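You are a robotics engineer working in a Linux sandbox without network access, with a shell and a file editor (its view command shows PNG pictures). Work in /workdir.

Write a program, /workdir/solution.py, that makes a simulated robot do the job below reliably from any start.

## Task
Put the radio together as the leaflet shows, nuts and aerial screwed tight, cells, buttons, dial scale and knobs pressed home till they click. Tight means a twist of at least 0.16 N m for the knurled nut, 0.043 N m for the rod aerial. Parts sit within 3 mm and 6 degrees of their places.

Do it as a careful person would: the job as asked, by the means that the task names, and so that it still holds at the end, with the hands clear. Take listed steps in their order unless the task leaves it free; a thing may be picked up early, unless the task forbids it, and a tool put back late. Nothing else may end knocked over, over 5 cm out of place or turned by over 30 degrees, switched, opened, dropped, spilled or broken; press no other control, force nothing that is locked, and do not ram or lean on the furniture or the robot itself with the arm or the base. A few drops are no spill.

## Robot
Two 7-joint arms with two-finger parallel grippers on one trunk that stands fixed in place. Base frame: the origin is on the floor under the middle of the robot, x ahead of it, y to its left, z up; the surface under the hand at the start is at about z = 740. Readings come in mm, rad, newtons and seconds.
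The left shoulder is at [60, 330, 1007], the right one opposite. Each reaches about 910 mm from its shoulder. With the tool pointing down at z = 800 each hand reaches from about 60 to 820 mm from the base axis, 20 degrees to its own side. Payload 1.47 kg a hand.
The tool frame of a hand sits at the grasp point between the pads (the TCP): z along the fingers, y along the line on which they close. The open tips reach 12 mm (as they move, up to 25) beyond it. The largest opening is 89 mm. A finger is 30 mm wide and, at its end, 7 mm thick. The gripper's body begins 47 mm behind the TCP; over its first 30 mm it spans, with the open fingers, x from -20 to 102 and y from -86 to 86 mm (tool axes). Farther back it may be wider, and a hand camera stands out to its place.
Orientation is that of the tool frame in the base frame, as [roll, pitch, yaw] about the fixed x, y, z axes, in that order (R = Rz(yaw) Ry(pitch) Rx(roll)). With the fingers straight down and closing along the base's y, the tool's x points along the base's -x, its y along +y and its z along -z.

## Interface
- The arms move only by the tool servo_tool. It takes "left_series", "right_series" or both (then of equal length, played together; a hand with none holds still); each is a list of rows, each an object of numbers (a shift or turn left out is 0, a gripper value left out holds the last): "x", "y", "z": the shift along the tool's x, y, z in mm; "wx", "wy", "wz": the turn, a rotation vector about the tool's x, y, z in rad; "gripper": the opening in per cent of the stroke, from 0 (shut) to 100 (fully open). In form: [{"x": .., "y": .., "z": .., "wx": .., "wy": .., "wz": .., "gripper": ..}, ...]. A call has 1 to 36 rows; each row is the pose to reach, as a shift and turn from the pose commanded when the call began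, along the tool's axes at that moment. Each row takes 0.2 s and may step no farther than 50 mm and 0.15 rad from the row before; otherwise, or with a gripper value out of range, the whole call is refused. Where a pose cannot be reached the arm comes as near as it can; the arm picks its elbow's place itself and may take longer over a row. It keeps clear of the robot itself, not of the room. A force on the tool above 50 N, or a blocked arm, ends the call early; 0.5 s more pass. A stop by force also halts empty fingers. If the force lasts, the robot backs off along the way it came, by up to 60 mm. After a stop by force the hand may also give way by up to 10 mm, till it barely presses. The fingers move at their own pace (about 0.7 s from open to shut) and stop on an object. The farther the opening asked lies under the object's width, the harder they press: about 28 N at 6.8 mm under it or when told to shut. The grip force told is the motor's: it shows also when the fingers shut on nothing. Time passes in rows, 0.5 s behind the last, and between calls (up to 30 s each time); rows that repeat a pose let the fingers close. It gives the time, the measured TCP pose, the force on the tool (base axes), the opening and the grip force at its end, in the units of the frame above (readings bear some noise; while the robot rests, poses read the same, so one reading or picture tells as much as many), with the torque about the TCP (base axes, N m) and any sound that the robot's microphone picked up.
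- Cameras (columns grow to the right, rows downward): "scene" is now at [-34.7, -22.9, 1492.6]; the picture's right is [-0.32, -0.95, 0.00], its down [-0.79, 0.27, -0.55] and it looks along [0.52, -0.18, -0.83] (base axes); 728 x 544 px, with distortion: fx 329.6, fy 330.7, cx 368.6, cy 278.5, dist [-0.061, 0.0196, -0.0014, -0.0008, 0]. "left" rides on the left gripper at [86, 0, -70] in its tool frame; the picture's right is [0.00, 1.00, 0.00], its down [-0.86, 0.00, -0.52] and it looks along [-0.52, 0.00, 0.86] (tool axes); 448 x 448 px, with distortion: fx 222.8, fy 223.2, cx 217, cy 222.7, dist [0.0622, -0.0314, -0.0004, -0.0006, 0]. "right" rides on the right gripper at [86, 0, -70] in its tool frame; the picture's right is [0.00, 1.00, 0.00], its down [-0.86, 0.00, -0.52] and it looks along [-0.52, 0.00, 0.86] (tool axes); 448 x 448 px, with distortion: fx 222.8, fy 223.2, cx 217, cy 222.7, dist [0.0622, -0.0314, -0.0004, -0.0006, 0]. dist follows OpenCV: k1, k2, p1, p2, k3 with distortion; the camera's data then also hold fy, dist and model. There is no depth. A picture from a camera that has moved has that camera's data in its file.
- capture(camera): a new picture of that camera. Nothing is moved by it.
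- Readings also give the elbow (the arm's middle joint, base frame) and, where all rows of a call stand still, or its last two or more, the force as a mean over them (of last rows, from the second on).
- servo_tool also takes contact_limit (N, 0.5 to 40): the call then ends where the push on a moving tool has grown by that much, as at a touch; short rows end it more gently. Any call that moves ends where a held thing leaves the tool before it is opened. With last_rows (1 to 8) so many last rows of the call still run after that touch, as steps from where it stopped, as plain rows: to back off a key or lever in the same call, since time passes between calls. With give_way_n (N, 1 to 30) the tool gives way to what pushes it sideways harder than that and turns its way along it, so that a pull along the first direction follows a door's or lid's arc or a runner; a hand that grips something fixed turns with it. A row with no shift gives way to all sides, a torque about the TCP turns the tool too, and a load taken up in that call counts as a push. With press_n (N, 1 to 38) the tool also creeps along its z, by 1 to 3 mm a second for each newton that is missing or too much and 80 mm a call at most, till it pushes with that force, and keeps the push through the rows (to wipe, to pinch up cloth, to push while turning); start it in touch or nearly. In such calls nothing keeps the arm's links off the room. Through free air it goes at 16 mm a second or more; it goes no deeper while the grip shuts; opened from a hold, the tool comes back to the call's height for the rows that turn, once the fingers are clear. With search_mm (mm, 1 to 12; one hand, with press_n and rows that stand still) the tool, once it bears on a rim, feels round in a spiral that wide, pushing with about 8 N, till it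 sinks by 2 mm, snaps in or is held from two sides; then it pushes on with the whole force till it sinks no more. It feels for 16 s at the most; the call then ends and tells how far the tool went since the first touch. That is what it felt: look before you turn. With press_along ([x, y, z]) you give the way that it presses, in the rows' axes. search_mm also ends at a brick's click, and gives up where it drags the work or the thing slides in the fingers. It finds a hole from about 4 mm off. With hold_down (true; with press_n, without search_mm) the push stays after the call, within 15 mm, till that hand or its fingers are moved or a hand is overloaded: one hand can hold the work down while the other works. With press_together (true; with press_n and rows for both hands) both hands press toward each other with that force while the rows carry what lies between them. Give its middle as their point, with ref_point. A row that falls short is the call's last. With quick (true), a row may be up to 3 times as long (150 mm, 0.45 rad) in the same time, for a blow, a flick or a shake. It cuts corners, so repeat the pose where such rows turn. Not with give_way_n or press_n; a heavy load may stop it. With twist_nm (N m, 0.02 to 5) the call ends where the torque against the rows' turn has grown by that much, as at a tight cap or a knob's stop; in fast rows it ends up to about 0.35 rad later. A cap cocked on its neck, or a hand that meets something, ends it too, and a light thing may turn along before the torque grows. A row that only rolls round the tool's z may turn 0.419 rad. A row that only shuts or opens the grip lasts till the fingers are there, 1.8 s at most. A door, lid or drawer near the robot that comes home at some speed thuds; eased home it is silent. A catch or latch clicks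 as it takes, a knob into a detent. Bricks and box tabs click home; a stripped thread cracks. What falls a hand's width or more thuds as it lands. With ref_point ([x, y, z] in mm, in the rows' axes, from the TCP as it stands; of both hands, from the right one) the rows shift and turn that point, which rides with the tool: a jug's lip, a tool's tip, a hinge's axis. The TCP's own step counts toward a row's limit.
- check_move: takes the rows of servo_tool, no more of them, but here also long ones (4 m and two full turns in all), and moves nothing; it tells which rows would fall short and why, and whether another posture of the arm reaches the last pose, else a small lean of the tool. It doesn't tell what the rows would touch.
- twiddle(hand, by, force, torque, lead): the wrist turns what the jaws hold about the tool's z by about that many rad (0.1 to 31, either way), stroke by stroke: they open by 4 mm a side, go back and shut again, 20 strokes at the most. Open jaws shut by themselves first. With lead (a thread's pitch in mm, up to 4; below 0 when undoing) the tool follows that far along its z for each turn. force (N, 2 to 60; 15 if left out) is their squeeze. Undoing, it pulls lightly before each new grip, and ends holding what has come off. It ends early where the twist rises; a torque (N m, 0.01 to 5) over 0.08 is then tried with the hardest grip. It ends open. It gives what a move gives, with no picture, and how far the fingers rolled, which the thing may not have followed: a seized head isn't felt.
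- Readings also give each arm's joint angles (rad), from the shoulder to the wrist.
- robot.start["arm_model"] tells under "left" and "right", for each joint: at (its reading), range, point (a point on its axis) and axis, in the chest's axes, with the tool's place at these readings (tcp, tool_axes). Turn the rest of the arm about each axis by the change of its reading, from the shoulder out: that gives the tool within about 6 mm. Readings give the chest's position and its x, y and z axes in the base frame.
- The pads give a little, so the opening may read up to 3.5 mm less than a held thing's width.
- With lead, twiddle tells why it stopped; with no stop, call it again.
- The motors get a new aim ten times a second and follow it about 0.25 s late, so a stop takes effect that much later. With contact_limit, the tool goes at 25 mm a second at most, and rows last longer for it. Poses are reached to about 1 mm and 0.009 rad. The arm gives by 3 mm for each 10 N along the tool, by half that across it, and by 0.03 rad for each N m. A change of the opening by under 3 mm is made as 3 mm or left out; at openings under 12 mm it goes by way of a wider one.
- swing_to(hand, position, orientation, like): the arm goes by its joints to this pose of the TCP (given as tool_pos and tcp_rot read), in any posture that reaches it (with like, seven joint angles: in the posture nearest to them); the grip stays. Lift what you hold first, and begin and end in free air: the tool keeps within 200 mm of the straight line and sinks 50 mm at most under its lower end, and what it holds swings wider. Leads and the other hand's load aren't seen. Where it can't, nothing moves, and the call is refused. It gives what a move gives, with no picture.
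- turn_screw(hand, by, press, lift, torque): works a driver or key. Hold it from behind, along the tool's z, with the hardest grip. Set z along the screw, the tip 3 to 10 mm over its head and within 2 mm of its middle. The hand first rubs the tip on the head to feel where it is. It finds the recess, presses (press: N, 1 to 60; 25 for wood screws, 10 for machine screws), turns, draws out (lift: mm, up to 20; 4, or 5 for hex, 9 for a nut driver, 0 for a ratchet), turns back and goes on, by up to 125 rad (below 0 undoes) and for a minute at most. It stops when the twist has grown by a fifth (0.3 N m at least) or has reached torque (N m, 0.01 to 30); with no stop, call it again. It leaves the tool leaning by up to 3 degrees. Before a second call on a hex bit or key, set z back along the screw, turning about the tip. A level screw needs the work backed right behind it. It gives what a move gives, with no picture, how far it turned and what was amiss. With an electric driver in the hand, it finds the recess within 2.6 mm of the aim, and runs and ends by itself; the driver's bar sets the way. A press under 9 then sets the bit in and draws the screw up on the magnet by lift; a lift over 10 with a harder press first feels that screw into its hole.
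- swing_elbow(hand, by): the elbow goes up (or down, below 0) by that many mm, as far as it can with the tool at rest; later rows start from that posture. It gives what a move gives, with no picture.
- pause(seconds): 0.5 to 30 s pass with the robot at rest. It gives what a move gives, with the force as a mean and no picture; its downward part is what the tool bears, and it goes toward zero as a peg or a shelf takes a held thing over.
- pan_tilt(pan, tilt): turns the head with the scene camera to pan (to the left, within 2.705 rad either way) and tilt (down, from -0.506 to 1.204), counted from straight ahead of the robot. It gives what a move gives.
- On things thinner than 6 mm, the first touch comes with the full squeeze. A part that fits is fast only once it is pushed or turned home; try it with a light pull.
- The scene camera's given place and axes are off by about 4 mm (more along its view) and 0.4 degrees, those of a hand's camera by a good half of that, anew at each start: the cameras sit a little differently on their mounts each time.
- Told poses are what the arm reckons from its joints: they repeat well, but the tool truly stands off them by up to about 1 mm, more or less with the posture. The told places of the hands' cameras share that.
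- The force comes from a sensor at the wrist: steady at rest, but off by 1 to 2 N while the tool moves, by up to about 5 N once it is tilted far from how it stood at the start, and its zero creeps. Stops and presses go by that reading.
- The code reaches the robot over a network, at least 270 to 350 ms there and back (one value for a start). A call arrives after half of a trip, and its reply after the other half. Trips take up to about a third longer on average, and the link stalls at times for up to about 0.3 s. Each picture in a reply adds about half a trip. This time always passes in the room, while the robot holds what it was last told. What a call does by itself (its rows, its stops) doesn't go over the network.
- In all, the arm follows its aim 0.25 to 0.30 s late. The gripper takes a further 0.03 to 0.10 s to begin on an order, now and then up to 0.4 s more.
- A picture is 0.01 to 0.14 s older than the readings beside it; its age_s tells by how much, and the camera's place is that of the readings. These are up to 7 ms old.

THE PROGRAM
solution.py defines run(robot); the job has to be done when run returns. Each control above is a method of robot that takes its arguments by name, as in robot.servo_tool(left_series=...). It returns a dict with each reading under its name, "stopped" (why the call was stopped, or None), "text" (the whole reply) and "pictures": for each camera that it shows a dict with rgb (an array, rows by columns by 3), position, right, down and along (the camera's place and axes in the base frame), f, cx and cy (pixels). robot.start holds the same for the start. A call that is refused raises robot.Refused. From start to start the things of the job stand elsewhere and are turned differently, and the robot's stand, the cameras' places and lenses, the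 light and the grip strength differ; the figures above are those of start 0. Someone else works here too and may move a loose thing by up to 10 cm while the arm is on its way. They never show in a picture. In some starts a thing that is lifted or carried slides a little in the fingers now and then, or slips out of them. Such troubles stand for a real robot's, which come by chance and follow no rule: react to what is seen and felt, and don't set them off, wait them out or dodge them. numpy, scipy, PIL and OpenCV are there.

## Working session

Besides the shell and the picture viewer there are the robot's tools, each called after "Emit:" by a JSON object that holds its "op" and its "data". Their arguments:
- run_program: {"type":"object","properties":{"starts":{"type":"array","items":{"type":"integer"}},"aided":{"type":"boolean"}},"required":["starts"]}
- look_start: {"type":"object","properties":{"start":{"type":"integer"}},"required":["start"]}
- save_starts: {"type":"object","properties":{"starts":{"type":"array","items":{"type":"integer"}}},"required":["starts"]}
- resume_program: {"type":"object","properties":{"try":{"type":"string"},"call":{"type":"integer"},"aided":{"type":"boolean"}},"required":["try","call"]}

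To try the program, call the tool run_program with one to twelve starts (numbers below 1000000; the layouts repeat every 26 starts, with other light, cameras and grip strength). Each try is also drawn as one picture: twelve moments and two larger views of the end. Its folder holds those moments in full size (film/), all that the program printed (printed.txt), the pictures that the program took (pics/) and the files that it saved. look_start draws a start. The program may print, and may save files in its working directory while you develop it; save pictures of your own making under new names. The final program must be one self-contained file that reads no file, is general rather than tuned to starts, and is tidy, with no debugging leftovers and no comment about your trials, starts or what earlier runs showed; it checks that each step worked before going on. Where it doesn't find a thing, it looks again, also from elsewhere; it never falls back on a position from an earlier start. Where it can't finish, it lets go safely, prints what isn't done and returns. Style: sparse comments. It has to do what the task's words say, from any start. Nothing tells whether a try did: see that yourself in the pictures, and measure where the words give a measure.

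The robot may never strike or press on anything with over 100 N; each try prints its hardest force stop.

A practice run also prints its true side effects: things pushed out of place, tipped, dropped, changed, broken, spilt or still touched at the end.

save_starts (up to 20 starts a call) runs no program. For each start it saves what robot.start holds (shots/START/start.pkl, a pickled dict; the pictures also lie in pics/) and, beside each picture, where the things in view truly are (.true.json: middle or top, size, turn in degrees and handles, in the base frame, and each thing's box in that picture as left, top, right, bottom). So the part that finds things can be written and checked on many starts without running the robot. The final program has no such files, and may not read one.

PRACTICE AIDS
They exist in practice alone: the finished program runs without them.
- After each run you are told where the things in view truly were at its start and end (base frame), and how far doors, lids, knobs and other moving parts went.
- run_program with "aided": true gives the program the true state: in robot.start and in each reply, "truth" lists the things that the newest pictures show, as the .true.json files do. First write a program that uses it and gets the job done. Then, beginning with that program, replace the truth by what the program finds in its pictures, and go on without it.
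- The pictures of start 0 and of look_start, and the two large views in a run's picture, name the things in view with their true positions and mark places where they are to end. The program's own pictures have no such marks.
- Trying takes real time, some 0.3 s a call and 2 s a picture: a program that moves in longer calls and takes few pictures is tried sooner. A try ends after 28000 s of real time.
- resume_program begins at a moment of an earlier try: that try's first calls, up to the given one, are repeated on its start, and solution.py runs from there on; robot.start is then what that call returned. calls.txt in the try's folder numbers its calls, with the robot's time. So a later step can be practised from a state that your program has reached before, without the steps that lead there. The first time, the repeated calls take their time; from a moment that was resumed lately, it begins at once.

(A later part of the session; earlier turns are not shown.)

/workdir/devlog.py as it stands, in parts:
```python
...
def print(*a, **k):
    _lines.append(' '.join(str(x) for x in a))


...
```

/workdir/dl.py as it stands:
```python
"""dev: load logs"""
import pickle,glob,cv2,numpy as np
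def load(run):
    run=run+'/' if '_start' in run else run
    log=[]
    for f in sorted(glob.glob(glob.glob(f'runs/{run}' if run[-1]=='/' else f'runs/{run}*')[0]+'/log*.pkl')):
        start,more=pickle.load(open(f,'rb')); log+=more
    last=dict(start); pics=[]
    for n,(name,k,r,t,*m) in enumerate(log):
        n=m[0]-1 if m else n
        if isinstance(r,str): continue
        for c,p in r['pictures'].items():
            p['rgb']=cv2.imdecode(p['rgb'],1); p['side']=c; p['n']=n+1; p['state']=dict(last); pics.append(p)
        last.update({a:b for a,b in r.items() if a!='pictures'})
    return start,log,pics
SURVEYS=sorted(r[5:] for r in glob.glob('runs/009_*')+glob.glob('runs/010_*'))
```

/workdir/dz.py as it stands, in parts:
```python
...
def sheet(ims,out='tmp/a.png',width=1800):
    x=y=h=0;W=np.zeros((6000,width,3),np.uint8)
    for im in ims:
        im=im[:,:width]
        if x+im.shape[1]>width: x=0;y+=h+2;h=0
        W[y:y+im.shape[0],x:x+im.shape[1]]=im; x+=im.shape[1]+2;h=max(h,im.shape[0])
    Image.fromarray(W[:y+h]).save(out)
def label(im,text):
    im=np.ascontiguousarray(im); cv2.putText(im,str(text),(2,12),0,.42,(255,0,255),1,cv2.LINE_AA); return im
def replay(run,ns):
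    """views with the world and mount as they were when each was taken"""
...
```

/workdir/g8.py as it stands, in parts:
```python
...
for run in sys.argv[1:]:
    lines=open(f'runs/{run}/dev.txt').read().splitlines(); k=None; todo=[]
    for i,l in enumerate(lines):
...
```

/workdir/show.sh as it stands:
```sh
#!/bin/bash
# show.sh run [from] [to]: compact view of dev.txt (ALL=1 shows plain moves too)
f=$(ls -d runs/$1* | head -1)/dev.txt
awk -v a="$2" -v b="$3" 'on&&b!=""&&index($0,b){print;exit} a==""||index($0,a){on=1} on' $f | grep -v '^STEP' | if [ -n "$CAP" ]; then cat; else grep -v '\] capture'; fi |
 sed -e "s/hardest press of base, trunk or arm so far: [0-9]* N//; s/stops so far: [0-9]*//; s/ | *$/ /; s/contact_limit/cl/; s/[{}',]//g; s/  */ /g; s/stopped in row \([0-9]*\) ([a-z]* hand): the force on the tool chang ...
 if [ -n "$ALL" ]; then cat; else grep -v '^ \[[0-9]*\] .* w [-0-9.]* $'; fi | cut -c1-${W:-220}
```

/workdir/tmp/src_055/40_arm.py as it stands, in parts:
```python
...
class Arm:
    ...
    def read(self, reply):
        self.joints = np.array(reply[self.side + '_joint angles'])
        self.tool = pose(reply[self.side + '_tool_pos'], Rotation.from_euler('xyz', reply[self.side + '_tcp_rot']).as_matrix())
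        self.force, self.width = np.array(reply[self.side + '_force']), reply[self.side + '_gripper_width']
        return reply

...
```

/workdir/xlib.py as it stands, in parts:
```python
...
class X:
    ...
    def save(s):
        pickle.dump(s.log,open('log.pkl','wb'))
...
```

Emit:
{"op": "run_program", "data": {"starts": [105,106,108,110,111,113,116,117], "aided": true}}

```text
start 105: the program ran to its end; ended at 1369 s after 718 calls; force stops 0; side effects: none; picture: runs/055_start105/film.png
truly, at the start (base frame, mm): radio chassis middle [440.0, -455.0, 796.0], turned -162.0 degrees; transformer middle [705.0, -51.0, 751.0], turned 3.0 degrees; square speaker middle [755.0, 3.0, 750.0], turned 37.0 degrees; amplifier board middle [654.0, -113.0, 783.0], turned -90.0 degrees; tuner board middle [655.0, -189.0, 778.0], turned -90.0 degrees; ferrite rod middle [739.0, -244.0, 746.0], turned -79.0 degrees; radio cabinet middle [657.0, -698.0, 784.0], turned -41.0 degrees; control panel middle [382.0, -668.0, 750.0], turned -138.0 degrees; carrying handle middle [654.0, -407.0, 758.0], turned -94.0 degrees; radio cell middle [335.0, -75.0, 753.0], turned -140.0 degrees; radio cell middle [606.0, -231.0, 761.0], turned 173.0 degrees; radio cell middle [593.0, 103.0, 753.0], turned -7.0 degrees; knurled nut middle [704.0, -118.0, 746.0], turned 39.0 degrees; knurled nut middle [476.0, 52.0, 746.0], turned 94.0 degrees; red band button middle [330.0, -8.0, 746.0], turned 137.0 degrees; yellow band button middle [515.0, -11.0, 754.0], turned -126.0 degrees
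truly, at the end (base frame, mm): radio chassis middle [438.0, -455.0, 796.0], turned -162.0 degrees; transformer middle [478.0, -443.0, 762.0], turned -162.0 degrees; square speaker middle [466.0, -419.0, 780.0], turned 108.0 degrees; amplifier board middle [399.0, -459.0, 786.0], turned -162.0 degrees; tuner board middle [389.0, -436.0, 781.0], turned -162.0 degrees; ferrite rod middle [446.0, -479.0, 797.0], turned -162.0 degrees; radio cabinet middle [538.0, -766.0, 786.0], turned -51.0 degrees; control panel middle [329.0, -616.0, 750.0], turned -150.0 degrees; carrying handle middle [654.0, -407.0, 758.0], turned -94.0 degrees; radio cell middle [445.0, -478.0, 764.0], turned -162.0 degrees; radio cell middle [496.0, -462.0, 764.0], turned -162.0 degrees; radio cell middle [395.0, -495.0, 764.0], turned -162.0 degrees; knurled nut middle [704.0, -118.0, 746.0], turned 39.0 degrees; knurled nut middle [476.0, 52.0, 746.0], turned 94.0 degrees; red band button middle [330.0, -8.0, 746.0], turned 137.0 degrees; yellow band button middle [516.0, -2.0, 754.0], turned -124.0 degrees
8 done; Not done: cabinet, panel, handle, nut, nut, red button, yellow button, ; real 1502 cpu 153 MB 443 calls 718 in calls 1268

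start 106: the program ran to its end; ended at 1327 s after 709 calls; force stops 0; side effects: none; picture: runs/055_start106/film.png
truly, at the start (base frame, mm): radio chassis middle [501.0, -410.0, 796.0], turned -136.0 degrees; transformer middle [425.0, -288.0, 751.0], turned -162.0 degrees; square speaker middle [738.0, 25.0, 750.0], turned 171.0 degrees; amplifier board middle [654.0, -63.0, 783.0], turned -90.0 degrees; tuner board middle [655.0, -139.0, 778.0], turned -90.0 degrees; ferrite rod middle [590.0, -97.0, 754.0], turned 123.0 degrees; radio cabinet middle [764.0, -614.0, 784.0], turned -153.0 degrees; control panel middle [515.0, -677.0, 750.0], turned -174.0 degrees; carrying handle middle [647.0, -429.0, 758.0], turned -97.0 degrees; radio cell middle [572.0, 57.0, 761.0], turned 12.0 degrees; radio cell middle [537.0, 142.0, 753.0], turned -81.0 degrees; radio cell middle [704.0, 108.0, 753.0], turned -43.0 degrees; knurled nut middle [713.0, -351.0, 746.0], turned -113.0 degrees; knurled nut middle [329.0, -208.0, 746.0], turned 90.0 degrees; red band button middle [602.0, -186.0, 754.0], turned 52.0 degrees; yellow band button middle [691.0, -239.0, 746.0], turned 46.0 degrees
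truly, at the end (base frame, mm): radio chassis middle [501.0, -408.0, 796.0], turned -136.0 degrees; transformer middle [532.0, -380.0, 762.0], turned -136.0 degrees; square speaker middle [512.0, -364.0, 780.0], turned -136.0 degrees; amplifier board middle [469.0, -429.0, 786.0], turned -136.0 degrees; tuner board middle [450.0, -413.0, 781.0], turned -136.0 degrees; ferrite rod middle [519.0, -426.0, 797.0], turned 44.0 degrees; radio cabinet middle [679.0, -531.0, 788.0], turned -159.0 degrees; control panel middle [502.0, -719.0, 750.0], turned 178.0 degrees; carrying handle middle [643.0, -423.0, 758.0], turned -96.0 degrees; radio cell middle [557.0, -389.0, 764.0], turned -135.0 degrees; radio cell middle [519.0, -426.0, 764.0], turned -136.0 degrees; radio cell middle [481.0, -463.0, 764.0], turned -136.0 degrees; knurled nut middle [713.0, -351.0, 746.0], turned -113.0 degrees; knurled nut middle [329.0, -208.0, 746.0], turned 90.0 degrees; red band button middle [600.0, -186.0, 754.0], turned 52.0 degrees; yellow band button middle [691.0, -239.0, 746.0], turned 46.0 degrees
8 done; Not done: cabinet, panel, handle, nut, nut, red button, yellow button, ; real 1455 cpu 166 MB 451 calls 709 in calls 1208

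start 108: the program ran to its end; ended at 1342 s after 690 calls; force stops 0; side effects: none; picture: runs/055_start108/film.png
truly, at the start (base frame, mm): radio chassis middle [552.0, -324.0, 796.0], turned -77.0 degrees; transformer middle [627.0, 58.0, 759.0], turned 24.0 degrees; square speaker middle [568.0, 40.0, 761.0], turned 81.0 degrees; amplifier board middle [654.0, -13.0, 783.0], turned -90.0 degrees; tuner board middle [655.0, -89.0, 778.0], turned -90.0 degrees; ferrite rod middle [505.0, 214.0, 746.0], turned 106.0 degrees; radio cabinet middle [632.0, -570.0, 784.0], turned -9.0 degrees; control panel middle [338.0, -487.0, 750.0], turned 80.0 degrees; carrying handle middle [359.0, -330.0, 758.0], turned 12.0 degrees; radio cell middle [364.0, 141.0, 753.0], turned -173.0 degrees; radio cell middle [715.0, -312.0, 753.0], turned -63.0 degrees; radio cell middle [285.0, -129.0, 753.0], turned -127.0 degrees; knurled nut middle [818.0, -60.0, 746.0], turned -162.0 degrees; knurled nut middle [772.0, -94.0, 746.0], turned 133.0 degrees; red band button middle [575.0, -120.0, 754.0], turned -179.0 degrees; yellow band button middle [285.0, 45.0, 746.0], turned -171.0 degrees
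truly, at the end (base frame, mm): radio chassis middle [362.0, -177.0, 810.0], turned 27.0 degrees; transformer middle [320.0, -191.0, 780.0], turned 27.0 degrees; square speaker middle [337.0, -215.0, 794.0], turned -32.0 degrees; amplifier board middle [398.0, -165.0, 795.0], turned 27.0 degrees; tuner board middle [410.0, -186.0, 786.0], turned 27.0 degrees; ferrite rod middle [505.0, 214.0, 746.0], turned 106.0 degrees; radio cabinet middle [632.0, -570.0, 784.0], turned -9.0 degrees; control panel middle [338.0, -487.0, 750.0], turned 80.0 degrees; carrying handle middle [359.0, -330.0, 758.0], turned 12.0 degrees; radio cell middle [331.0, 150.0, 753.0], turned 180.0 degrees; radio cell middle [332.0, 272.0, 753.0], turned 0.0 degrees; radio cell middle [267.0, -195.0, 753.0], turned -122.0 degrees; knurled nut middle [818.0, -60.0, 746.0], turned -162.0 degrees; knurled nut middle [772.0, -94.0, 746.0], turned 133.0 degrees; red band button middle [575.0, -118.0, 754.0], turned -179.0 degrees; yellow band button middle [285.0, 45.0, 746.0], turned -171.0 degrees
4 done; Not fitted cell / Not fitted cell / Not fitted cell / Not fitted rod / Not done: cell, cell, cell, rod, cabinet, panel, handle, nut, nut, red ; real 1561 cpu 226 MB 452 calls 690 in calls 1251

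start 110: the program ran to its end; ended at 3076 s after 1593 calls; force stops 0; side effects: none; picture: runs/055_start110/film.png
truly, at the start (base frame, mm): radio chassis middle [537.0, -304.0, 796.0], turned -84.0 degrees; transformer middle [765.0, 36.0, 751.0], turned 123.0 degrees; square speaker middle [591.0, -129.0, 761.0], turned -171.0 degrees; amplifier board middle [654.0, -13.0, 783.0], turned -90.0 degrees; tuner board middle [655.0, -89.0, 778.0], turned -90.0 degrees; ferrite rod middle [411.0, -3.0, 749.0], turned 30.0 degrees; radio cabinet middle [722.0, -603.0, 784.0], turned 86.0 degrees; control panel middle [466.0, -537.0, 750.0], turned 15.0 degrees; carrying handle middle [664.0, -340.0, 758.0], turned 73.0 degrees; radio cell middle [828.0, 43.0, 753.0], turned -83.0 degrees; radio cell middle [421.0, 170.0, 753.0], turned -74.0 degrees; radio cell middle [393.0, 62.0, 753.0], turned 172.0 degrees; knurled nut middle [586.0, -42.0, 754.0], turned 101.0 degrees; knurled nut middle [324.0, -200.0, 746.0], turned -97.0 degrees; red band button middle [658.0, 185.0, 746.0], turned -40.0 degrees; yellow band button middle [481.0, -128.0, 754.0], turned 13.0 degrees
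truly, at the end (base frame, mm): radio chassis middle [532.0, -302.0, 796.0], turned -86.0 degrees; radio cabinet middle [533.0, -302.0, 790.0], turned -86.0 degrees; control panel middle [533.0, -302.0, 839.0], turned -86.0 degrees; carrying handle middle [533.0, -302.0, 856.0], turned -86.0 degrees; knurled nut middle [537.0, -376.0, 848.0], turned 59.0 degrees; knurled nut middle [528.0, -227.0, 848.0], turned 151.0 degrees; red band button middle [558.0, -246.0, 845.0], turned 28.0 degrees; volume knob middle [488.0, 453.0, 748.0], turned -173.0 degrees; tuning knob middle [509.0, -363.0, 847.0], turned 30.0 degrees; dial scale middle [505.0, -303.0, 850.0], turned -86.0 degrees; rod aerial middle [564.0, -344.0, 899.0], turned 77.0 degrees; battery carton middle [455.0, 518.0, 748.0], turned -95.0 degrees; brown return box right front ear middle [438.0, 615.0, 741.0], turned to -0.0 degrees (shut 90.0, open 0.0); earphone case middle [580.0, 513.0, 750.0], turned -90.0 degrees; brown return box right side middle [528.0, 615.0, 741.0], turned to 0.0 degrees (shut 90.0, open 0.0); brown return box inner wall middle [390.0, 728.0, 741.0], turned to 0.0 degrees (shut 90.0, open 0.0)
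truly, parts that move: brown return box right front ear turns from 90 (shut) to 0 (open) degrees: -0 at the start, -0 to -0 on the way, -0 at the end; brown return box right side turns from 90 (shut) to 0 (open) degrees: 0 at the start, 0 to 0 on the way, 0 at the end; brown return box inner wall turns from 90 (shut) to 0 (open) degrees: 0 at the start, 0 to 0 on the way, 0 at the end
19 done; Not fitted volume knob / Not done: volume knob ; real 4169 cpu 188 MB 451 calls 1593 in calls 3909

start 111: the program ran to its end; ended at 2264 s after 1150 calls; force stops 0; side effects: none; picture: runs/055_start111/film.png
truly, at the start (base frame, mm): radio chassis middle [443.0, -304.0, 796.0], turned 95.0 degrees; transformer middle [620.0, -26.0, 759.0], turned 87.0 degrees; square speaker middle [757.0, 74.0, 750.0], turned -121.0 degrees; amplifier board middle [654.0, -13.0, 783.0], turned -90.0 degrees; tuner board middle [655.0, -89.0, 778.0], turned -90.0 degrees; ferrite rod middle [534.0, 65.0, 754.0], turned -90.0 degrees; radio cabinet middle [698.0, -600.0, 784.0], turned 120.0 degrees; control panel middle [464.0, -510.0, 750.0], turned -49.0 degrees; carrying handle middle [658.0, -284.0, 758.0], turned -143.0 degrees; radio cell middle [623.0, 65.0, 761.0], turned 42.0 degrees; radio cell middle [561.0, 180.0, 753.0], turned 162.0 degrees; radio cell middle [595.0, -158.0, 761.0], turned -24.0 degrees; knurled nut middle [401.0, -143.0, 746.0], turned -88.0 degrees; knurled nut middle [323.0, -12.0, 746.0], turned -177.0 degrees; red band button middle [488.0, -48.0, 754.0], turned -56.0 degrees; yellow band button middle [439.0, 38.0, 748.0], turned -91.0 degrees
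truly, at the end (base frame, mm): radio chassis middle [444.0, -305.0, 796.0], turned 95.0 degrees; transformer middle [446.0, -347.0, 762.0], turned -85.0 degrees; square speaker middle [472.0, -342.0, 780.0], turned -175.0 degrees; amplifier board middle [449.0, -267.0, 786.0], turned 95.0 degrees; tuner board middle [473.0, -263.0, 781.0], turned 95.0 degrees; ferrite rod middle [419.0, -308.0, 797.0], turned 95.0 degrees; radio cabinet middle [774.0, -820.0, 786.0], turned 81.0 degrees; control panel middle [423.0, -503.0, 750.0], turned -49.0 degrees; carrying handle middle [658.0, -284.0, 758.0], turned -143.0 degrees; radio cell middle [419.0, -307.0, 764.0], turned 94.0 degrees; radio cell middle [415.0, -254.0, 764.0], turned 95.0 degrees; radio cell middle [423.0, -360.0, 764.0], turned 94.0 degrees; knurled nut middle [401.0, -143.0, 746.0], turned -88.0 degrees; knurled nut middle [323.0, -12.0, 746.0], turned -177.0 degrees; red band button middle [489.0, -48.0, 754.0], turned -56.0 degrees; yellow band button middle [439.0, 38.0, 748.0], turned -91.0 degrees
8 done; Not done: cabinet, panel, handle, nut, nut, red button, yellow button, ; real 2375 cpu 270 MB 451 calls 1150 in calls 2028

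start 113: the program ran to its end; ended at 1783 s after 942 calls; force stops 0; side effects: none; picture: runs/055_start113/film.png
truly, at the start (base frame, mm): radio chassis middle [439.0, -344.0, 796.0], turned -112.0 degrees; transformer middle [584.0, 50.0, 759.0], turned 137.0 degrees; square speaker middle [689.0, 198.0, 750.0], turned -172.0 degrees; amplifier board middle [654.0, -13.0, 783.0], turned -90.0 degrees; tuner board middle [655.0, -89.0, 778.0], turned -90.0 degrees; ferrite rod middle [518.0, 98.0, 754.0], turned -98.0 degrees; radio cabinet middle [606.0, -546.0, 784.0], turned -82.0 degrees; control panel middle [428.0, -600.0, 750.0], turned 89.0 degrees; carrying handle middle [625.0, -221.0, 758.0], turned 8.0 degrees; radio cell middle [638.0, 171.0, 753.0], turned -50.0 degrees; radio cell middle [705.0, -77.0, 753.0], turned -104.0 degrees; radio cell middle [409.0, -48.0, 753.0], turned 147.0 degrees; knurled nut middle [770.0, 66.0, 746.0], turned -42.0 degrees; knurled nut middle [469.0, -9.0, 754.0], turned -98.0 degrees; red band button middle [551.0, -98.0, 754.0], turned 164.0 degrees; yellow band button middle [700.0, -173.0, 746.0], turned 129.0 degrees
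truly, at the end (base frame, mm): radio chassis middle [439.0, -343.0, 796.0], turned -112.0 degrees; transformer middle [455.0, -304.0, 762.0], turned 68.0 degrees; square speaker middle [430.0, -298.0, 780.0], turned -22.0 degrees; amplifier board middle [417.0, -376.0, 786.0], turned -112.0 degrees; tuner board middle [394.0, -368.0, 781.0], turned -112.0 degrees; ferrite rod middle [463.0, -352.0, 797.0], turned -112.0 degrees; radio cabinet middle [691.0, -509.0, 786.0], turned -62.0 degrees; control panel middle [428.0, -600.0, 750.0], turned 89.0 degrees; carrying handle middle [625.0, -221.0, 758.0], turned 8.0 degrees; radio cell middle [482.0, -303.0, 764.0], turned -112.0 degrees; radio cell middle [462.0, -352.0, 764.0], turned -112.0 degrees; radio cell middle [442.0, -402.0, 764.0], turned -112.0 degrees; knurled nut middle [770.0, 66.0, 746.0], turned -42.0 degrees; knurled nut middle [468.0, -9.0, 754.0], turned -98.0 degrees; red band button middle [551.0, -98.0, 754.0], turned 164.0 degrees; yellow band button middle [700.0, -173.0, 746.0], turned 129.0 degrees
8 done; Not done: cabinet, panel, handle, nut, nut, red button, yellow button, ; real 1872 cpu 177 MB 451 calls 942 in calls 1621

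start 116: the program ran to its end; ended at 1683 s after 869 calls; force stops 0; side effects: none; picture: runs/055_start116/film.png
truly, at the start (base frame, mm): radio chassis middle [538.0, -358.0, 796.0], turned -94.0 degrees; transformer middle [531.0, 179.0, 751.0], turned -72.0 degrees; square speaker middle [833.0, 34.0, 750.0], turned -111.0 degrees; amplifier board middle [695.0, -58.0, 783.0], turned -89.0 degrees; tuner board middle [697.0, -134.0, 778.0], turned -89.0 degrees; ferrite rod middle [384.0, -300.0, 746.0], turned -124.0 degrees; radio cabinet middle [781.0, -609.0, 784.0], turned 173.0 degrees; control panel middle [492.0, -625.0, 750.0], turned 119.0 degrees; carrying handle middle [661.0, -424.0, 758.0], turned -92.0 degrees; radio cell middle [604.0, 68.0, 761.0], turned 52.0 degrees; radio cell middle [358.0, -153.0, 753.0], turned -3.0 degrees; radio cell middle [714.0, -348.0, 753.0], turned 69.0 degrees; knurled nut middle [444.0, -409.0, 746.0], turned 39.0 degrees; knurled nut middle [661.0, 126.0, 746.0], turned 28.0 degrees; red band button middle [348.0, -75.0, 746.0], turned -124.0 degrees; yellow band button middle [367.0, -196.0, 746.0], turned 52.0 degrees
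truly, at the end (base frame, mm): radio chassis middle [538.0, -357.0, 796.0], turned -93.0 degrees; transformer middle [542.0, -315.0, 762.0], turned -93.0 degrees; square speaker middle [515.0, -317.0, 780.0], turned 177.0 degrees; amplifier board middle [528.0, -394.0, 786.0], turned -93.0 degrees; tuner board middle [503.0, -395.0, 781.0], turned -93.0 degrees; ferrite rod middle [563.0, -358.0, 797.0], turned -93.0 degrees; radio cabinet middle [873.0, -538.0, 786.0], turned -159.0 degrees; control panel middle [492.0, -625.0, 750.0], turned 119.0 degrees; carrying handle middle [360.0, 59.0, 758.0], turned 90.0 degrees; radio cell middle [560.0, -411.0, 764.0], turned -93.0 degrees; radio cell middle [563.0, -358.0, 764.0], turned -93.0 degrees; radio cell middle [566.0, -305.0, 764.0], turned -93.0 degrees; knurled nut middle [444.0, -409.0, 746.0], turned 39.0 degrees; knurled nut middle [661.0, 126.0, 746.0], turned 28.0 degrees; red band button middle [348.0, -75.0, 746.0], turned -124.0 degrees; yellow band button middle [367.0, -196.0, 746.0], turned 52.0 degrees
8 done; Not done: cabinet, panel, handle, nut, nut, red button, yellow button, ; real 1835 cpu 194 MB 452 calls 869 in calls 1560

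start 117: the program ran to its end; ended at 3436 s after 1768 calls; force stops 0; side effects: ra cell0 on the floor; picture: runs/055_start117/film.png
truly, at the start (base frame, mm): radio chassis middle [504.0, -333.0, 796.0], turned -158.0 degrees; transformer middle [445.0, 79.0, 751.0], turned -34.0 degrees; square speaker middle [434.0, -92.0, 750.0], turned -22.0 degrees; amplifier board middle [704.0, -63.0, 783.0], turned -90.0 degrees; tuner board middle [705.0, -139.0, 778.0], turned -90.0 degrees; ferrite rod middle [619.0, 149.0, 746.0], turned 96.0 degrees; radio cabinet middle [757.0, -619.0, 784.0], turned 21.0 degrees; control panel middle [522.0, -613.0, 750.0], turned -154.0 degrees; carrying handle middle [696.0, -332.0, 758.0], turned -100.0 degrees; radio cell middle [532.0, -186.0, 761.0], turned 132.0 degrees; radio cell middle [832.0, 15.0, 753.0], turned 74.0 degrees; radio cell middle [750.0, 90.0, 753.0], turned 8.0 degrees; knurled nut middle [661.0, -161.0, 754.0], turned 84.0 degrees; knurled nut middle [519.0, -481.0, 746.0], turned -146.0 degrees; red band button middle [626.0, -198.0, 754.0], turned 106.0 degrees; yellow band button middle [706.0, 33.0, 754.0], turned -13.0 degrees
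truly, at the end (base frame, mm): radio chassis middle [499.0, -333.0, 796.0], turned -159.0 degrees; radio cabinet middle [499.0, -333.0, 790.0], turned -159.0 degrees; control panel middle [499.0, -333.0, 839.0], turned -159.0 degrees; carrying handle middle [499.0, -333.0, 856.0], turned 21.0 degrees; knurled nut middle [429.0, -360.0, 848.0], turned 71.0 degrees; knurled nut middle [569.0, -307.0, 848.0], turned 161.0 degrees; red band button middle [560.0, -341.0, 845.0], turned -59.0 degrees; yellow band button middle [536.0, -350.0, 845.0], turned -110.0 degrees; blue band button middle [511.0, -360.0, 845.0], turned -87.0 degrees; volume knob middle [545.0, -286.0, 847.0], turned 177.0 degrees; tuning knob middle [433.0, -329.0, 847.0], turned -170.0 degrees; dial scale middle [489.0, -307.0, 850.0], turned -160.0 degrees; rod aerial middle [784.0, -203.0, 784.0], turned -71.0 degrees; battery carton middle [505.0, 468.0, 748.0], turned -95.0 degrees; brown return box right front ear middle [488.0, 565.0, 741.0], turned to -0.0 degrees (shut 90.0, open 0.0); brown return box inner wall middle [440.0, 678.0, 741.0], turned to 0.0 degrees (shut 90.0, open 0.0)
truly, parts that move: brown return box right front ear turns from 90 (shut) to 0 (open) degrees: -0 at the start, -0 to -0 on the way, -0 at the end; brown return box inner wall turns from 90 (shut) to 0 (open) degrees: 0 at the start, 0 to 0 on the way, 0 at the end
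18 done; Not fitted cell / Not fitted aerial / Not done: cell, aerial ; real 3980 cpu 191 MB 453 calls 1768 in calls 3733
```

```bash
cd /workdir; cat runs/0{2[0-9],3[0-9],4[0-9],50}_start*/dev.txt 2>/dev/null | grep -E "has (slipped|turned)" | sed 's/:.*has / /; s/ the .*//' | sort | uniq -c | sort -rn | tr '\n' ';'; echo; for s in 105 106 108 111 113 116; do echo "== $s"; awk '/DROP cabinet|DROP cell/{on=1} on' runs/055_start$s/dev.txt | grep -E "^  (fetch|drag|sweep|DROP (cab|cell))|^(cabinet|cell): " | sed -E 's/([0-9]\.[0-9]{2})[0-9]+/\1/g' | cut -c1-80 | uniq -c | head -16; done
```

```text
     13 cell slipped out of;     12 transformer slipped out of;     12 nut slipped out of;     10 handle slipped out of;      8 dial scale slipped out of;      8 amplifier slipped out of;      7 speaker slipped out of;      5 tuner slipped out of;      5 panel slipped out of;      4 cabinet slipped out of;      3 yellow button slipped out of;      3 volume knob slipped out of;      3 rod slipped out of;      3 red button slipped out of;      2 tuning knob slipped out of;      2 aerial slipped out of;      1 the tuning knob has slipped out of;      1 the nut has slipped out of;      1 cell turned in;      1 cabinet turned in;      1 blue button slipped out of;
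== 105
      1   DROP cell [ 614.98 -166.19  827.96]
      1 cell: test drop
      2   fetch rod 
      1   DROP cabinet [ 620.9  -675.66  856.47]
      1 cabinet: test drop
      1   fetch cabinet 
      1 cabinet: the right hand met something over the cabinet
      1   fetch cabinet 
      1 cabinet: the right hand met something over the cabinet
      1   fetch cabinet 
      1 cabinet: the right hand met something over the cabinet
      1   fetch panel 
      1 cabinet: test drop
      1   fetch cabinet 
      1 cabinet: the right hand met something over the cabinet
      1   fetch cabinet 
== 106
      1   DROP cell [562.81  21.79 820.32]
      1 cell: test drop
      1   fetch cell 
      1   DROP cabinet [ 745.12 -593.64  883.35]
      1 cabinet: test drop
      1   fetch cabinet 
      1 cabinet: the right hand met something over the cabinet
      1   fetch cabinet 
      1 cabinet: the right hand met something over the cabinet
      1   fetch cabinet 
      1 cabinet: the right hand met something over the cabinet
      1   fetch panel 
      1 cabinet: test drop
      1   fetch cabinet 
      1 cabinet: the right hand met something over the cabinet
      1   fetch cabinet 
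== 108
      1   DROP cell [ 750.51 -290.48  807.76]
      1 cell: test drop
      6 cell: the radio is not where it was
      1   fetch cell 
     12 cell: the radio is not where it was
      2 cell: the place of the cell is out of reach
      7 cabinet: the place of the cabinet is out of reach
== 111
      1   DROP cell [ 619.91 -217.91  846.11]
      1 cell: test drop
      1 cell: the cell has slipped out of the right hand
      1   fetch cell 
      1   DROP cabinet [ 700.04 -627.73  874.27]
      1 cabinet: test drop
      2   fetch cabinet 
      1   fetch panel 
      1 cabinet: test drop
      2   fetch cabinet 
      1   fetch cabinet ANYHOW
      1   sweep right [ 572.67 -568.55  773.22] [ 0.  0. -1.] [-0.08  1.    0.  ] [  2.6
      2   fetch cabinet 
      1   fetch cabinet ANYHOW
      1   sweep right [ 517.73 -616.09  765.22] [ 0.  0. -1.] [-0.56  0.83  0.  ] [ 19.7
      2   fetch cabinet 
== 113
      1   DROP cell [446.47 -49.43 847.92]
      1 cell: test drop
      1   fetch cell 
      1 cell: the cell has slipped out of the right hand
      1   fetch cell 
      1   DROP cabinet [ 566.25 -512.78  878.26]
      1 cabinet: test drop
      1   fetch cabinet 
      1 cabinet: the right hand met something over the cabinet
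      1   fetch cabinet 
      1 cabinet: the right hand met something over the cabinet
      1   fetch cabinet 
      1 cabinet: the right hand met something over the cabinet
      1   fetch volume knob 
      1 cabinet: test drop
      1   fetch cabinet 
== 116
      1   DROP cell [ 670.61 -355.04  823.42]
      1 cell: test drop
      1   DROP cabinet [ 795.38 -634.39  885.73]
      1 cabinet: test drop
      1   fetch cabinet 
      1 cabinet: the right hand met something over the cabinet
      1   fetch cabinet 
      1 cabinet: the right hand met something over the cabinet
      1   fetch cabinet 
      1 cabinet: the right hand met something over the cabinet
      1   fetch handle 
      1 cabinet: test drop
      2   fetch cabinet 
      1   fetch handle 
      1   fetch cabinet 
      1 cabinet: the right hand met something over the cabinet
```

```bash
cd /workdir && for f in $(grep -lE "cabinet has (slipped|turned)" runs/0{2[0-9],3[0-9],4[0-9],50}_start*/dev.txt); do echo $f; grep -A40 -m1 -E "cabinet has (slipped|turned)" $f | grep -m1 "locate cabinet True"; done; W=150 CAP=1 ./show.sh 055_start113 "DROP cabinet" "met something" | head -20; for s in 105 106 111 116; do W=150 ./show.sh 055_start$s "DROP cabinet" | grep -E "locate cabinet True|TOUCH" | head -4; done;  grep -n "'cabinet'" src/30_parts.py src/80_steps.py | cut -c1-260; grep -n "def cabinet_solids" -A8 src/30_parts.py; grep -n "def fingertip" -A12 src/*.py; python3 - <<'E'
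from PIL import Image
import glob
ims=[]
for s in (105,106,111,113,116,108):
    f=sorted(glob.glob(f'/workdir/runs/055_start{s}/film/*'))
    ims.append(Image.open(f[-1]).convert('RGB').resize((600,450)))
print(f[-3:])
W=Image.new('RGB',(1800,900))
for k,im in enumerate(ims): W.paste(im,(k%3*600,k//3*450))
W.save('/workdir/tmp/a.png')
E
```

```text
runs/028_start22/dev.txt
  locate cabinet True 0.73 [ 710.9  -546.01  784.07] moved [-7.26  6.06 34.07] tilt 0.0 
runs/028_start23/dev.txt
  locate cabinet True 0.87 [ 654.06 -517.85  784.05] moved [-0.08  0.22 34.05] tilt 0.0 
runs/033_start34/dev.txt
  locate cabinet True 0.73 [ 646.25 -615.09  784.  ] moved [ 15.79 -37.21  34.  ] tilt 0.0 
runs/038_start70/dev.txt
runs/050_start120/dev.txt
  locate cabinet True 0.82 [ 822.46 -581.37  784.  ] moved [ 0.3   1.43 34.  ] tilt 0.0 
 DROP cabinet [566.25 -512.78 878.26]
cabinet: test drop
 [714] capture right
 locate cabinet False
 [718] capture right
 locate cabinet False
 [721] capture right
 [723] capture right
 [725] capture right
 [727] capture right
 [729] capture right
 [732] capture right
 [736] capture right
 [738] capture right
 [741] capture left
 [743] capture left
 [745] capture left
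 [747] capture left
 fetch cabinet 
 [751] capture right
 locate cabinet True 0.45 [540.49 -771.23 784.] moved [-80.41 -95.57 34.] tilt 0.0 
 locate cabinet True 0.51 [538.69 -767.3 786.15] moved [-82.2 -91.65 36.15] tilt 90.0 BARE
 locate cabinet True 0.5 [539.22 -766.22 786.15] moved [-81.68 -90.56 36.15] tilt 90.0 
 locate cabinet True 0.46 [539.5 -767.05 786.15] moved [0.28 -0.84 -0.] tilt 90.0 
 locate cabinet True 0.44 [665.05 -516.16 822.46] moved [-80.08 77.48 72.46] tilt 94.8 BARE
 locate cabinet True 0.4 [661.56 -520.82 789.36] moved [-83.57 72.82 39.36] tilt 94.6 
 locate cabinet True 0.44 [662.28 -521.44 789.31] moved [0.72 -0.62 -0.04] tilt 94.6 
 [590] 1069.0 servo r 14 cl: 5 [583.2 -578.1 860.2] F [-0.5 -1.0 0.9] w 22.1 TOUCH 3
 locate cabinet True 0.49 [583.97 -678.22 786.15] moved [0.4 -0.94 0.] tilt 90.0 
 locate cabinet True 0.57 [583.83 -678.45 786.15] moved [-0.13 -0.23 36.15] tilt 90.0 
 locate cabinet True 0.48 [584.27 -677.78 786.15] moved [0.3 0.44 36.15] tilt 90.0 
 locate cabinet True 0.47 [583.95 -677.98 786.15] moved [-0.32 -0.2 0.] tilt 90.0 
 locate cabinet True 0.38 [795.54 -527.78 786.15] moved [0.13 0.2 0.] tilt 90.0 
 [592] 1127.6 servo r 14 cl: 5 [699.5 -517.1 860.7] F [0.9 -0.6 1.1] w 21.8 TOUCH 3
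 [593] 1129.1 servo r 14 cl: 5 [698.8 -516.8 860.6] F [0.8 -0.2 2.2] w 21.8 TOUCH 3
 locate cabinet True 0.39 [796.61 -529.2 786.15] moved [1.07 -1.43 36.15] tilt 90.0 
src/30_parts.py:76:    'chassis': chassis_solids(), 'cabinet': cabinet_solids(), 'panel': panel_solids(), 'handle': handle_solids(), 'tray': tray_solids(),
src/30_parts.py:92:SOLIDS['case'] = [*moved(pose(6 * Z), SOLIDS['cabinet']), SOLIDS['chassis'][0], *SOLIDS['chassis'][-2:]]
src/30_parts.py:103:ROUND, ROLLERS, TWO_WAY = (*CAPS, 'nut', 'aerial'), ('cell', 'rod'), ('chassis', 'cabinet', 'dial scale')
src/30_parts.py:108:TELLS = {'cabinet': (np.array([(x, 46, z) for x in range(-63, 64, 14) for z in range(20, 71, 10)]), Y, 0.26),
src/30_parts.py:115:       'cell': (Z, X), 'rod': (Z,), 'cabinet': (Z, Y, -Y), 'panel': (Z,), 'handle': (Z, Y, -Y, -Z), 'dial scale': (Z, -Z), 'aerial': (X, -X),
src/80_steps.py:26:    'cabinet': [((x, s * 44.15, 80), Y, 3.7, 10) for s in SIDES for x in (0, -30, 30)] + [((s * 87.15, 0, 78), X, 3.7, 12) for s in SIDES],
src/80_steps.py:55:        Step('cabinet', 'chassis', pose((0, 0, 6)), 3.7, [T for s in SIDES for T in holding((0, s * 44.15, 72), 3.7, pitches=(0, 15, 30))], 107),
35:def cabinet_solids():
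36-    outer, inner = outline(178, 92, 10), outline(170.6, 84.6, 6.3)
37-    return [*((extrude(np.array([outer[k - 1], outer[k], inner[k], inner[k - 1]]), 0, 88), 'maroon') for k in range(len(outer))),
38-            (box(-76, 76, -46.3, -46, 7.5, 80.5), 'olive')]
39-
40-
41-def panel_solids():
42-    solids = [(extrude(outline(178, 92, 10), 5.2, 9.2), 'cream'), (slab(160, 74, 0, 5.2), 'rough'), (slab(73.3, 23.3, 9.2, 20, (0, -28)), 'dark'),
43-              (disc(6.6, 9.2, 10, (44, 29)), 'steel'), (lathe((2, 9.2), (2, 17.5), (1, 19), at=(44, 29), sides=16), 'steel')]
src/30_parts.py:125:def fingertip(opening):
src/30_parts.py-126-    """How far the fingers reach beyond the tool's point."""
src/30_parts.py-127-    return np.sqrt(55 ** 2 - (opening / 2 - 9) ** 2) - 30.04
src/30_parts.py-128-
src/30_parts.py-129-
src/30_parts.py-130-@functools.lru_cache(None)
src/30_parts.py-131-def fingers(opening):
src/30_parts.py-132-    pad, tip, knuckle = opening / 2, fingertip(opening), 58 + 0.32 * opening
src/30_parts.py-133-    profiles = ((15.2, ((pad, tip), (pad + 7, tip), (pad + 7, tip - 12), (pad, tip - 12))),
src/30_parts.py-134-                (15.6, ((pad, tip - 11), (pad + 12, tip - 11), (pad + 14, tip - 44), (pad, tip - 44))),
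src/30_parts.py-135-                (12, ((pad, tip - 42), (pad + 14, tip - 42), (pad + 28, tip - 48), (knuckle, tip - 59), (knuckle, -77), (20, -77), (min(pad, 20), -47))))
src/30_parts.py-136-    return Shape([(np.array([(x, s * y, z) for y, z in profile for x in (-half, half)]), 'rough') for s in SIDES for half, profile in profiles], 3.0)
src/30_parts.py-137-
['/workdir/runs/055_start108/film/09_1010s.png', '/workdir/runs/055_start108/film/10_1194s.png', '/workdir/runs/055_start108/film/11_1342s.png']
```

View /workdir/tmp/a.png

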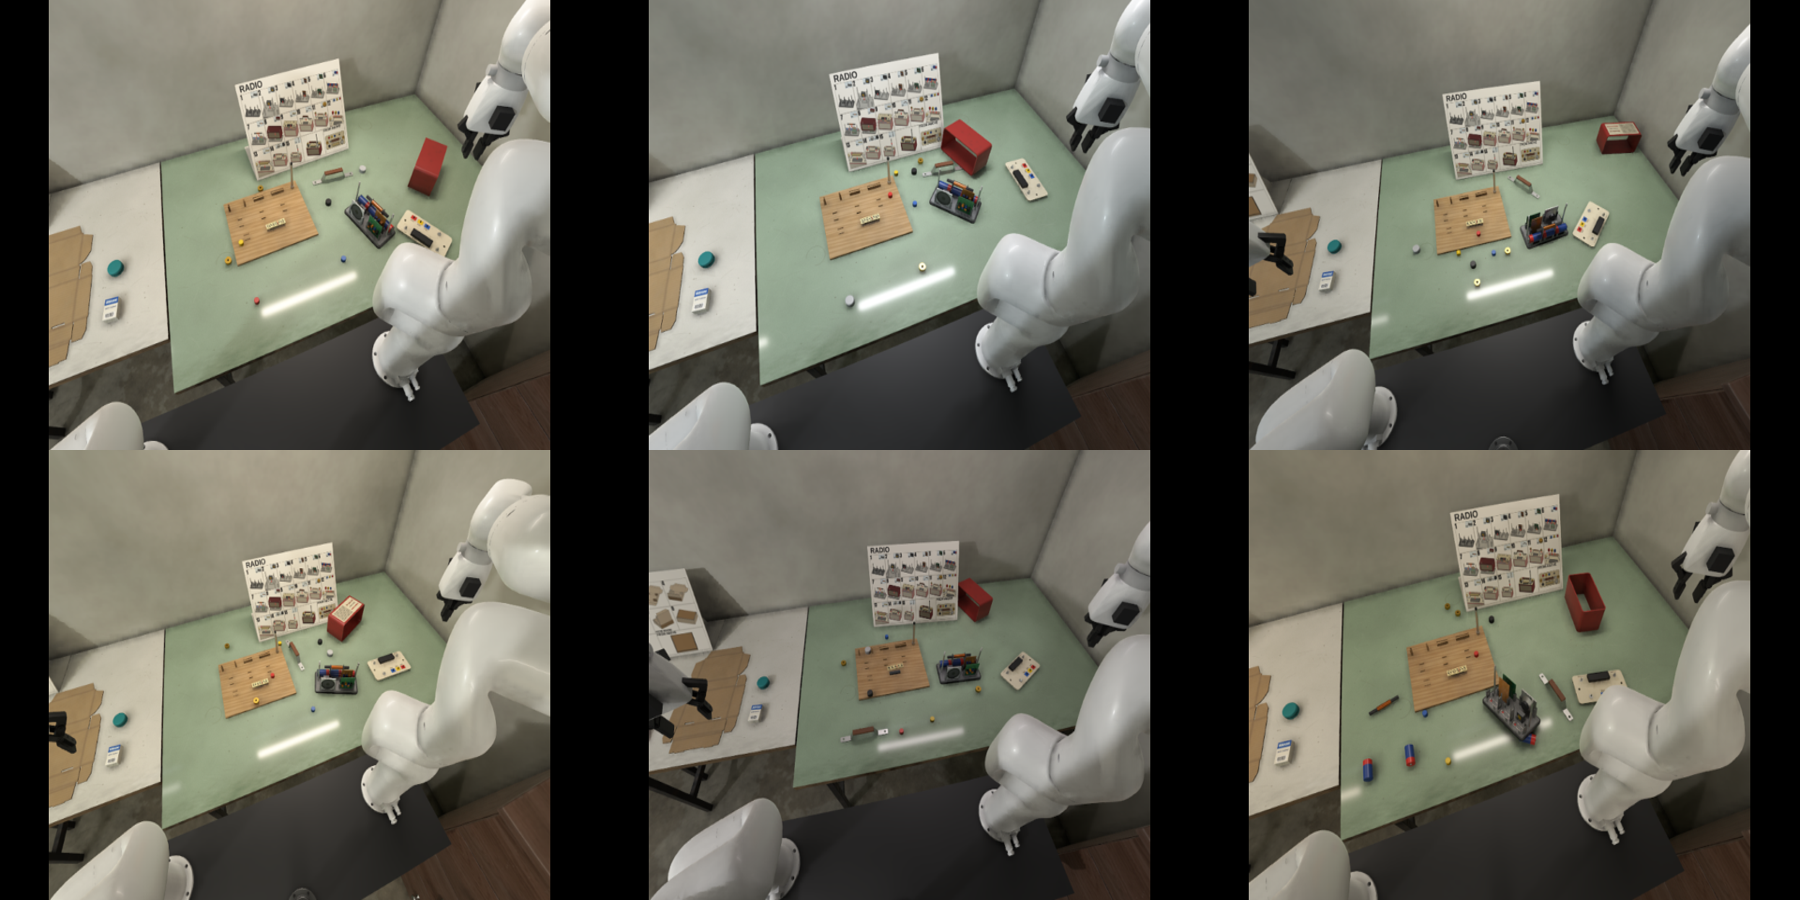

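```bash
cd /workdir && W=140 ALL=1 ./show.sh 055_start108 "DROP tuner" "=== 4" | grep -vE "locate tuner False|swing|load|radio" | tail -48
```

```text
 DROP tuner [611.77 -91.59 858.19]
 [367] 668.0 servo r 2 g27 [607.7 -98.2 896.0] F [-0.9 -0.5 -0.5] w 26.7 
 [368] 669.9 pause r seconds: 1 [607.8 -98.3 896.0] F [-1.0 -0.5 -0.3] w 26.7 
 [369] 671.1 servo r 2 [607.7 -98.4 935.1] F [-0.8 -0.5 -0.8] w 26.7 
tuner: test drop
 [370] 672.6 servo r 3 [611.7 -86.1 931.8] F [-0.6 0.3 -0.2] w 26.7 
 locate tuner True 0.74 [585.82 -61.81 753.15] moved [-25.94 29.77 -4.85] tilt 90.0 
 [372] 675.9 servo l 1 g74 [299.6 429.6 1059.7] F [0.1 -0.7 -0.3] w 73.5 
 [377] 686.3 servo l 2 [508.4 -68.2 818.2] F [0.1 -1.0 -0.2] w 73.5 
 [379] 688.3 servo l 3 [587.8 -61.9 820.9] F [-0.1 -0.5 -0.3] w 73.5 
 locate tuner True 0.73 [585.74 -57.55 753.15] moved [-0.09 4.26 0.] tilt 90.0 
 [381] 690.4 servo l 1 g74 [594.5 -56.4 803.1] F [0.0 -0.7 -0.1] w 73.5 
 [382] 692.5 servo l 6 cl: 5 [594.4 -56.5 775.2] F [0.2 -1.0 -0.4] w 73.5 
 [383] 694.1 servo l 2 g0 [594.8 -56.9 775.7] F [0.0 -0.8 2.2] w 56.4 
 [384] 695.6 servo l 3 [594.5 -56.3 814.2] F [0.3 -0.6 -0.4] w 56.4 
 [385] 697.0 servo l 2 [594.0 -56.1 869.6] F [-0.1 -1.0 -0.8] w 56.4 
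 shown 2.574646810204447 1.9911093622909055 -0.7525317416918239
 meet 0.5285099660068617 [470.84 -27.97 963.43] [-0.56 -0.32 -0.77] [0.66 0.38 -0.64] [0.43 0.25 -0.87 0.5 -0.87 -0.]
 [394] 715.9 servo r 1 g20 [330.4 -640.1 1059.4] F [-0.4 -0.2 -0.2] w 20.1 
 [398] 722.7 servo r 2 [324.1 -55.3 1051.2] F [-0.3 -1.2 -0.5] w 20.1 
 [400] 724.8 servo r 3 [413.8 -56.0 1037.5] F [-0.5 -1.3 -0.4] w 20.1 
 [402] 726.6 pause r seconds: 0.5 [413.4 -55.9 1037.4] F [-0.8 -1.1 -0.4] w 20.1 
 passed [0.08 1.61 1.03 61.79 -38.76 15.9]
 [403] 727.7 servo r 1 [421.4 -58.5 1018.3] F [-0.9 -1.2 -0.6] w 20.1 
 [404] 729.8 servo r 6 cl: 5 [434.3 -50.0 994.6] F [-0.9 -1.2 -0.6] w 20.1 
 [405] 731.3 servo r 2 g0 [434.1 -50.1 994.6] F [-1.2 -1.6 -0.6] w 1.5 
 [406] 733.0 servo l 2 g72 [470.7 -28.0 963.8] F [-0.5 0.4 -0.2] w 72.0 
 [407] 734.4 servo l 3 [504.0 -8.4 1009.2] F [-0.5 0.0 -0.2] w 72.0 
 [411] 742.5 servo r 1 [533.6 -367.8 931.4] F [-0.8 0.1 0.0] w 1.5 
 [412] 746.7 servo r 16 cl: 4 [533.1 -367.4 852.2] F [-0.7 -0.1 -0.1] w 1.5 
 [414] 748.5 servo r 2 [533.1 -367.5 849.2] F [-0.9 -0.4 0.0] w 1.5 
 at entry 0 0 [0.22 -0.35 0.07 0.02 -0.59 2.52]
 [415] 752.5 servo r 16 cl: 5 [534.1 -367.6 819.8] F [-1.9 -0.3 3.3] w 1.5 
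 down 0.2 [0.51 0.56 0.17 2.02 0.42 2.52] [-1.9 -0.3 3.3]
 [416] 753.8 servo r 2 g8 [533.7 -367.5 818.5] F [-0.9 -0.2 -0.1] w 8.1 
 [417] 755.7 servo r 5 [532.9 -367.4 890.1] F [-1.0 -0.1 0.1] w 8.1 
 inspect 0.51 0.2 [-0.05 0.1 0.06 12.32 -1.1 1.64]
=== 4 cell at call 419
```

```bash
cd /workdir && W=140 ALL=1 ./show.sh 055_start108 "DROP cell" "not where" | grep -vE "swing" | cut -c1-120 | head -44
```

```text
 DROP cell [750.51 -290.48 807.76]
 [432] 778.4 servo r 2 g50 [750.0 -294.2 830.6] F [-0.7 -0.7 -0.2] w 50.4 
 [433] 780.2 pause r seconds: 1 [750.0 -294.2 830.6] F [-0.7 -0.7 0.1] w 50.4 
 [434] 781.5 servo r 2 [749.3 -294.4 869.6] F [-1.1 -0.8 -0.4] w 50.4 
cell: test drop
 [435] 782.6 servo r 1 [749.8 -294.5 870.5] F [-1.0 -0.6 0.1] w 50.4 
 locate cell True 0.61 [607.81 -308.64 752.44] moved [-142.71 -18.17 2.44] tilt 0.0 
 locate cell True 0.59 [607.97 -308.56 752.44] moved [-142.55 -18.09 2.44] tilt 0.0 
 [440] 791.5 servo r 1 g43 [756.0 -294.0 923.5] F [-1.0 -0.5 0.4] w 43.5 
 [442] 794.9 servo r 1 [611.2 -232.3 846.0] F [-0.7 -0.2 0.4] w 43.5 
 [444] 796.6 servo r 1 [611.1 -232.5 870.0] F [-1.0 0.0 0.4] w 43.5 
 [446] 799.1 servo r 2 [620.2 -306.7 821.5] F [-0.9 -0.3 0.6] w 43.5 
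 locate cell True 0.75 [608.44 -309.16 752.44] moved [0.47 -0.6 0.] tilt 0.0 
 [448] 801.1 servo r 1 g43 [617.8 -312.6 801.5] F [-0.9 -0.3 0.1] w 43.5 
 [449] 803.2 servo r 6 cl: 5 [613.0 -313.2 774.0] F [-1.0 -0.5 0.5] w 43.5 
 [450] 809.2 servo r 2 g0 [614.3 -313.2 776.5] F [-1.0 0.1 3.5] w 27.3 
 [451] 810.8 servo r 3 [619.6 -312.2 811.6] F [-1.0 -0.3 -3.9] w 27.3 
 [452] 812.6 servo r 4 [620.5 -312.5 930.2] F [-0.7 -0.2 -4.5] w 27.3 
 [453] 814.5 servo r 5 [572.4 -268.8 930.8] F [-0.8 -0.3 -3.8] w 27.3 
 carried 6 1.4 [-0.02 0. 0.03 -0. -0.01 0.01 0.]
 [454] 815.6 servo r 1 [572.3 -268.4 905.5] F [-1.1 0.4 -4.3] w 27.3 
 load kept 0.12 free 0.67 [-0.63 -1.13 -4.08 0.58 18.29 -13.19]
 radio searched 0.07
 radio 0.07 [0. -0. 0. -0.]
cell: the radio is not where it was
```

```bash
cd /workdir && cat > tmp/t2.py <<'E'
exec(open('dz.py').read())
import re
ims=[]
for s in (113,111,110):
    run=f'055_start{s}'; txt=open(f'runs/{run}/dev.txt').read()
    start,log,pics=dl.load(run); dl_load=dl.load; dl.load=lambda r:(start,log,pics)
    ns=[int(m) for m in re.findall(r'\[(\d+)\] capture \w+\n  locate cabinet True',txt)]
    for n in ns[:1]+(ns[3:6] if s!=110 else []):
        w,arms,vs=replay(run,(n,)); ims.append(label(vs[0].rgb[:380].copy(),f'{s} {n}'))
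    dl.load=dl_load
sheet(ims[:8])
E
python3 tmp/t2.py; W=140 ./show.sh 055_start117 "DROP aerial" | grep -vE "locate aerial False" | head; W=140 ./show.sh 055_start110 "DROP volume" "Not fitted" | grep -vE "locate volume knob False" | head -8
```

```text
 DROP aerial [742.62 -215.29 867.13]
 [1468] 2888.4 servo r 2 [744.8 -218.6 892.2] F [-0.4 0.9 1.7] w 33.6 right hand out of reach approached as far as the arm can: row 1 (row 1
aerial: test drop
 UNFREE [-99 -99 -99 -12 -11 -12 -11 -12]
 tight [7. 7. 6. 3. 0. -1. 2. 7. 7. 7. 7. 7. 7. 7. 7. 7. 7. 7. 7. 7. 7. 7.]
aerial: the aerial is nowhere to be seen
 locate aerial True 0.4 [783.69 -202.42 773.75] moved [-2.71 2.15 23.75] tilt 122.2 
aerial: the aerial is nowhere to be seen
aerial: the aerial is nowhere to be seen
 locate aerial True 0.4 [738.07 -148.84 758.91] moved [118.56 -71.91 0.91] tilt 101.7 
 DROP volume knob [528.28 226.61 845.57]
 [1120] 2249.7 servo r 2 g47 [527.2 219.1 867.4] F [0.5 0.2 -0.3] w 46.8 heard: thud
volume knob: test drop
volume knob: the volume knob is nowhere to be seen
volume knob: the volume knob is nowhere to be seen
 locate volume knob True 0.4 [640.57 -155.51 764.81] moved [70.93 -127.69 6.81] tilt 90.0 BARE
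 fetch volume knob 
volume knob: the volume knob is nowhere to be seen
```

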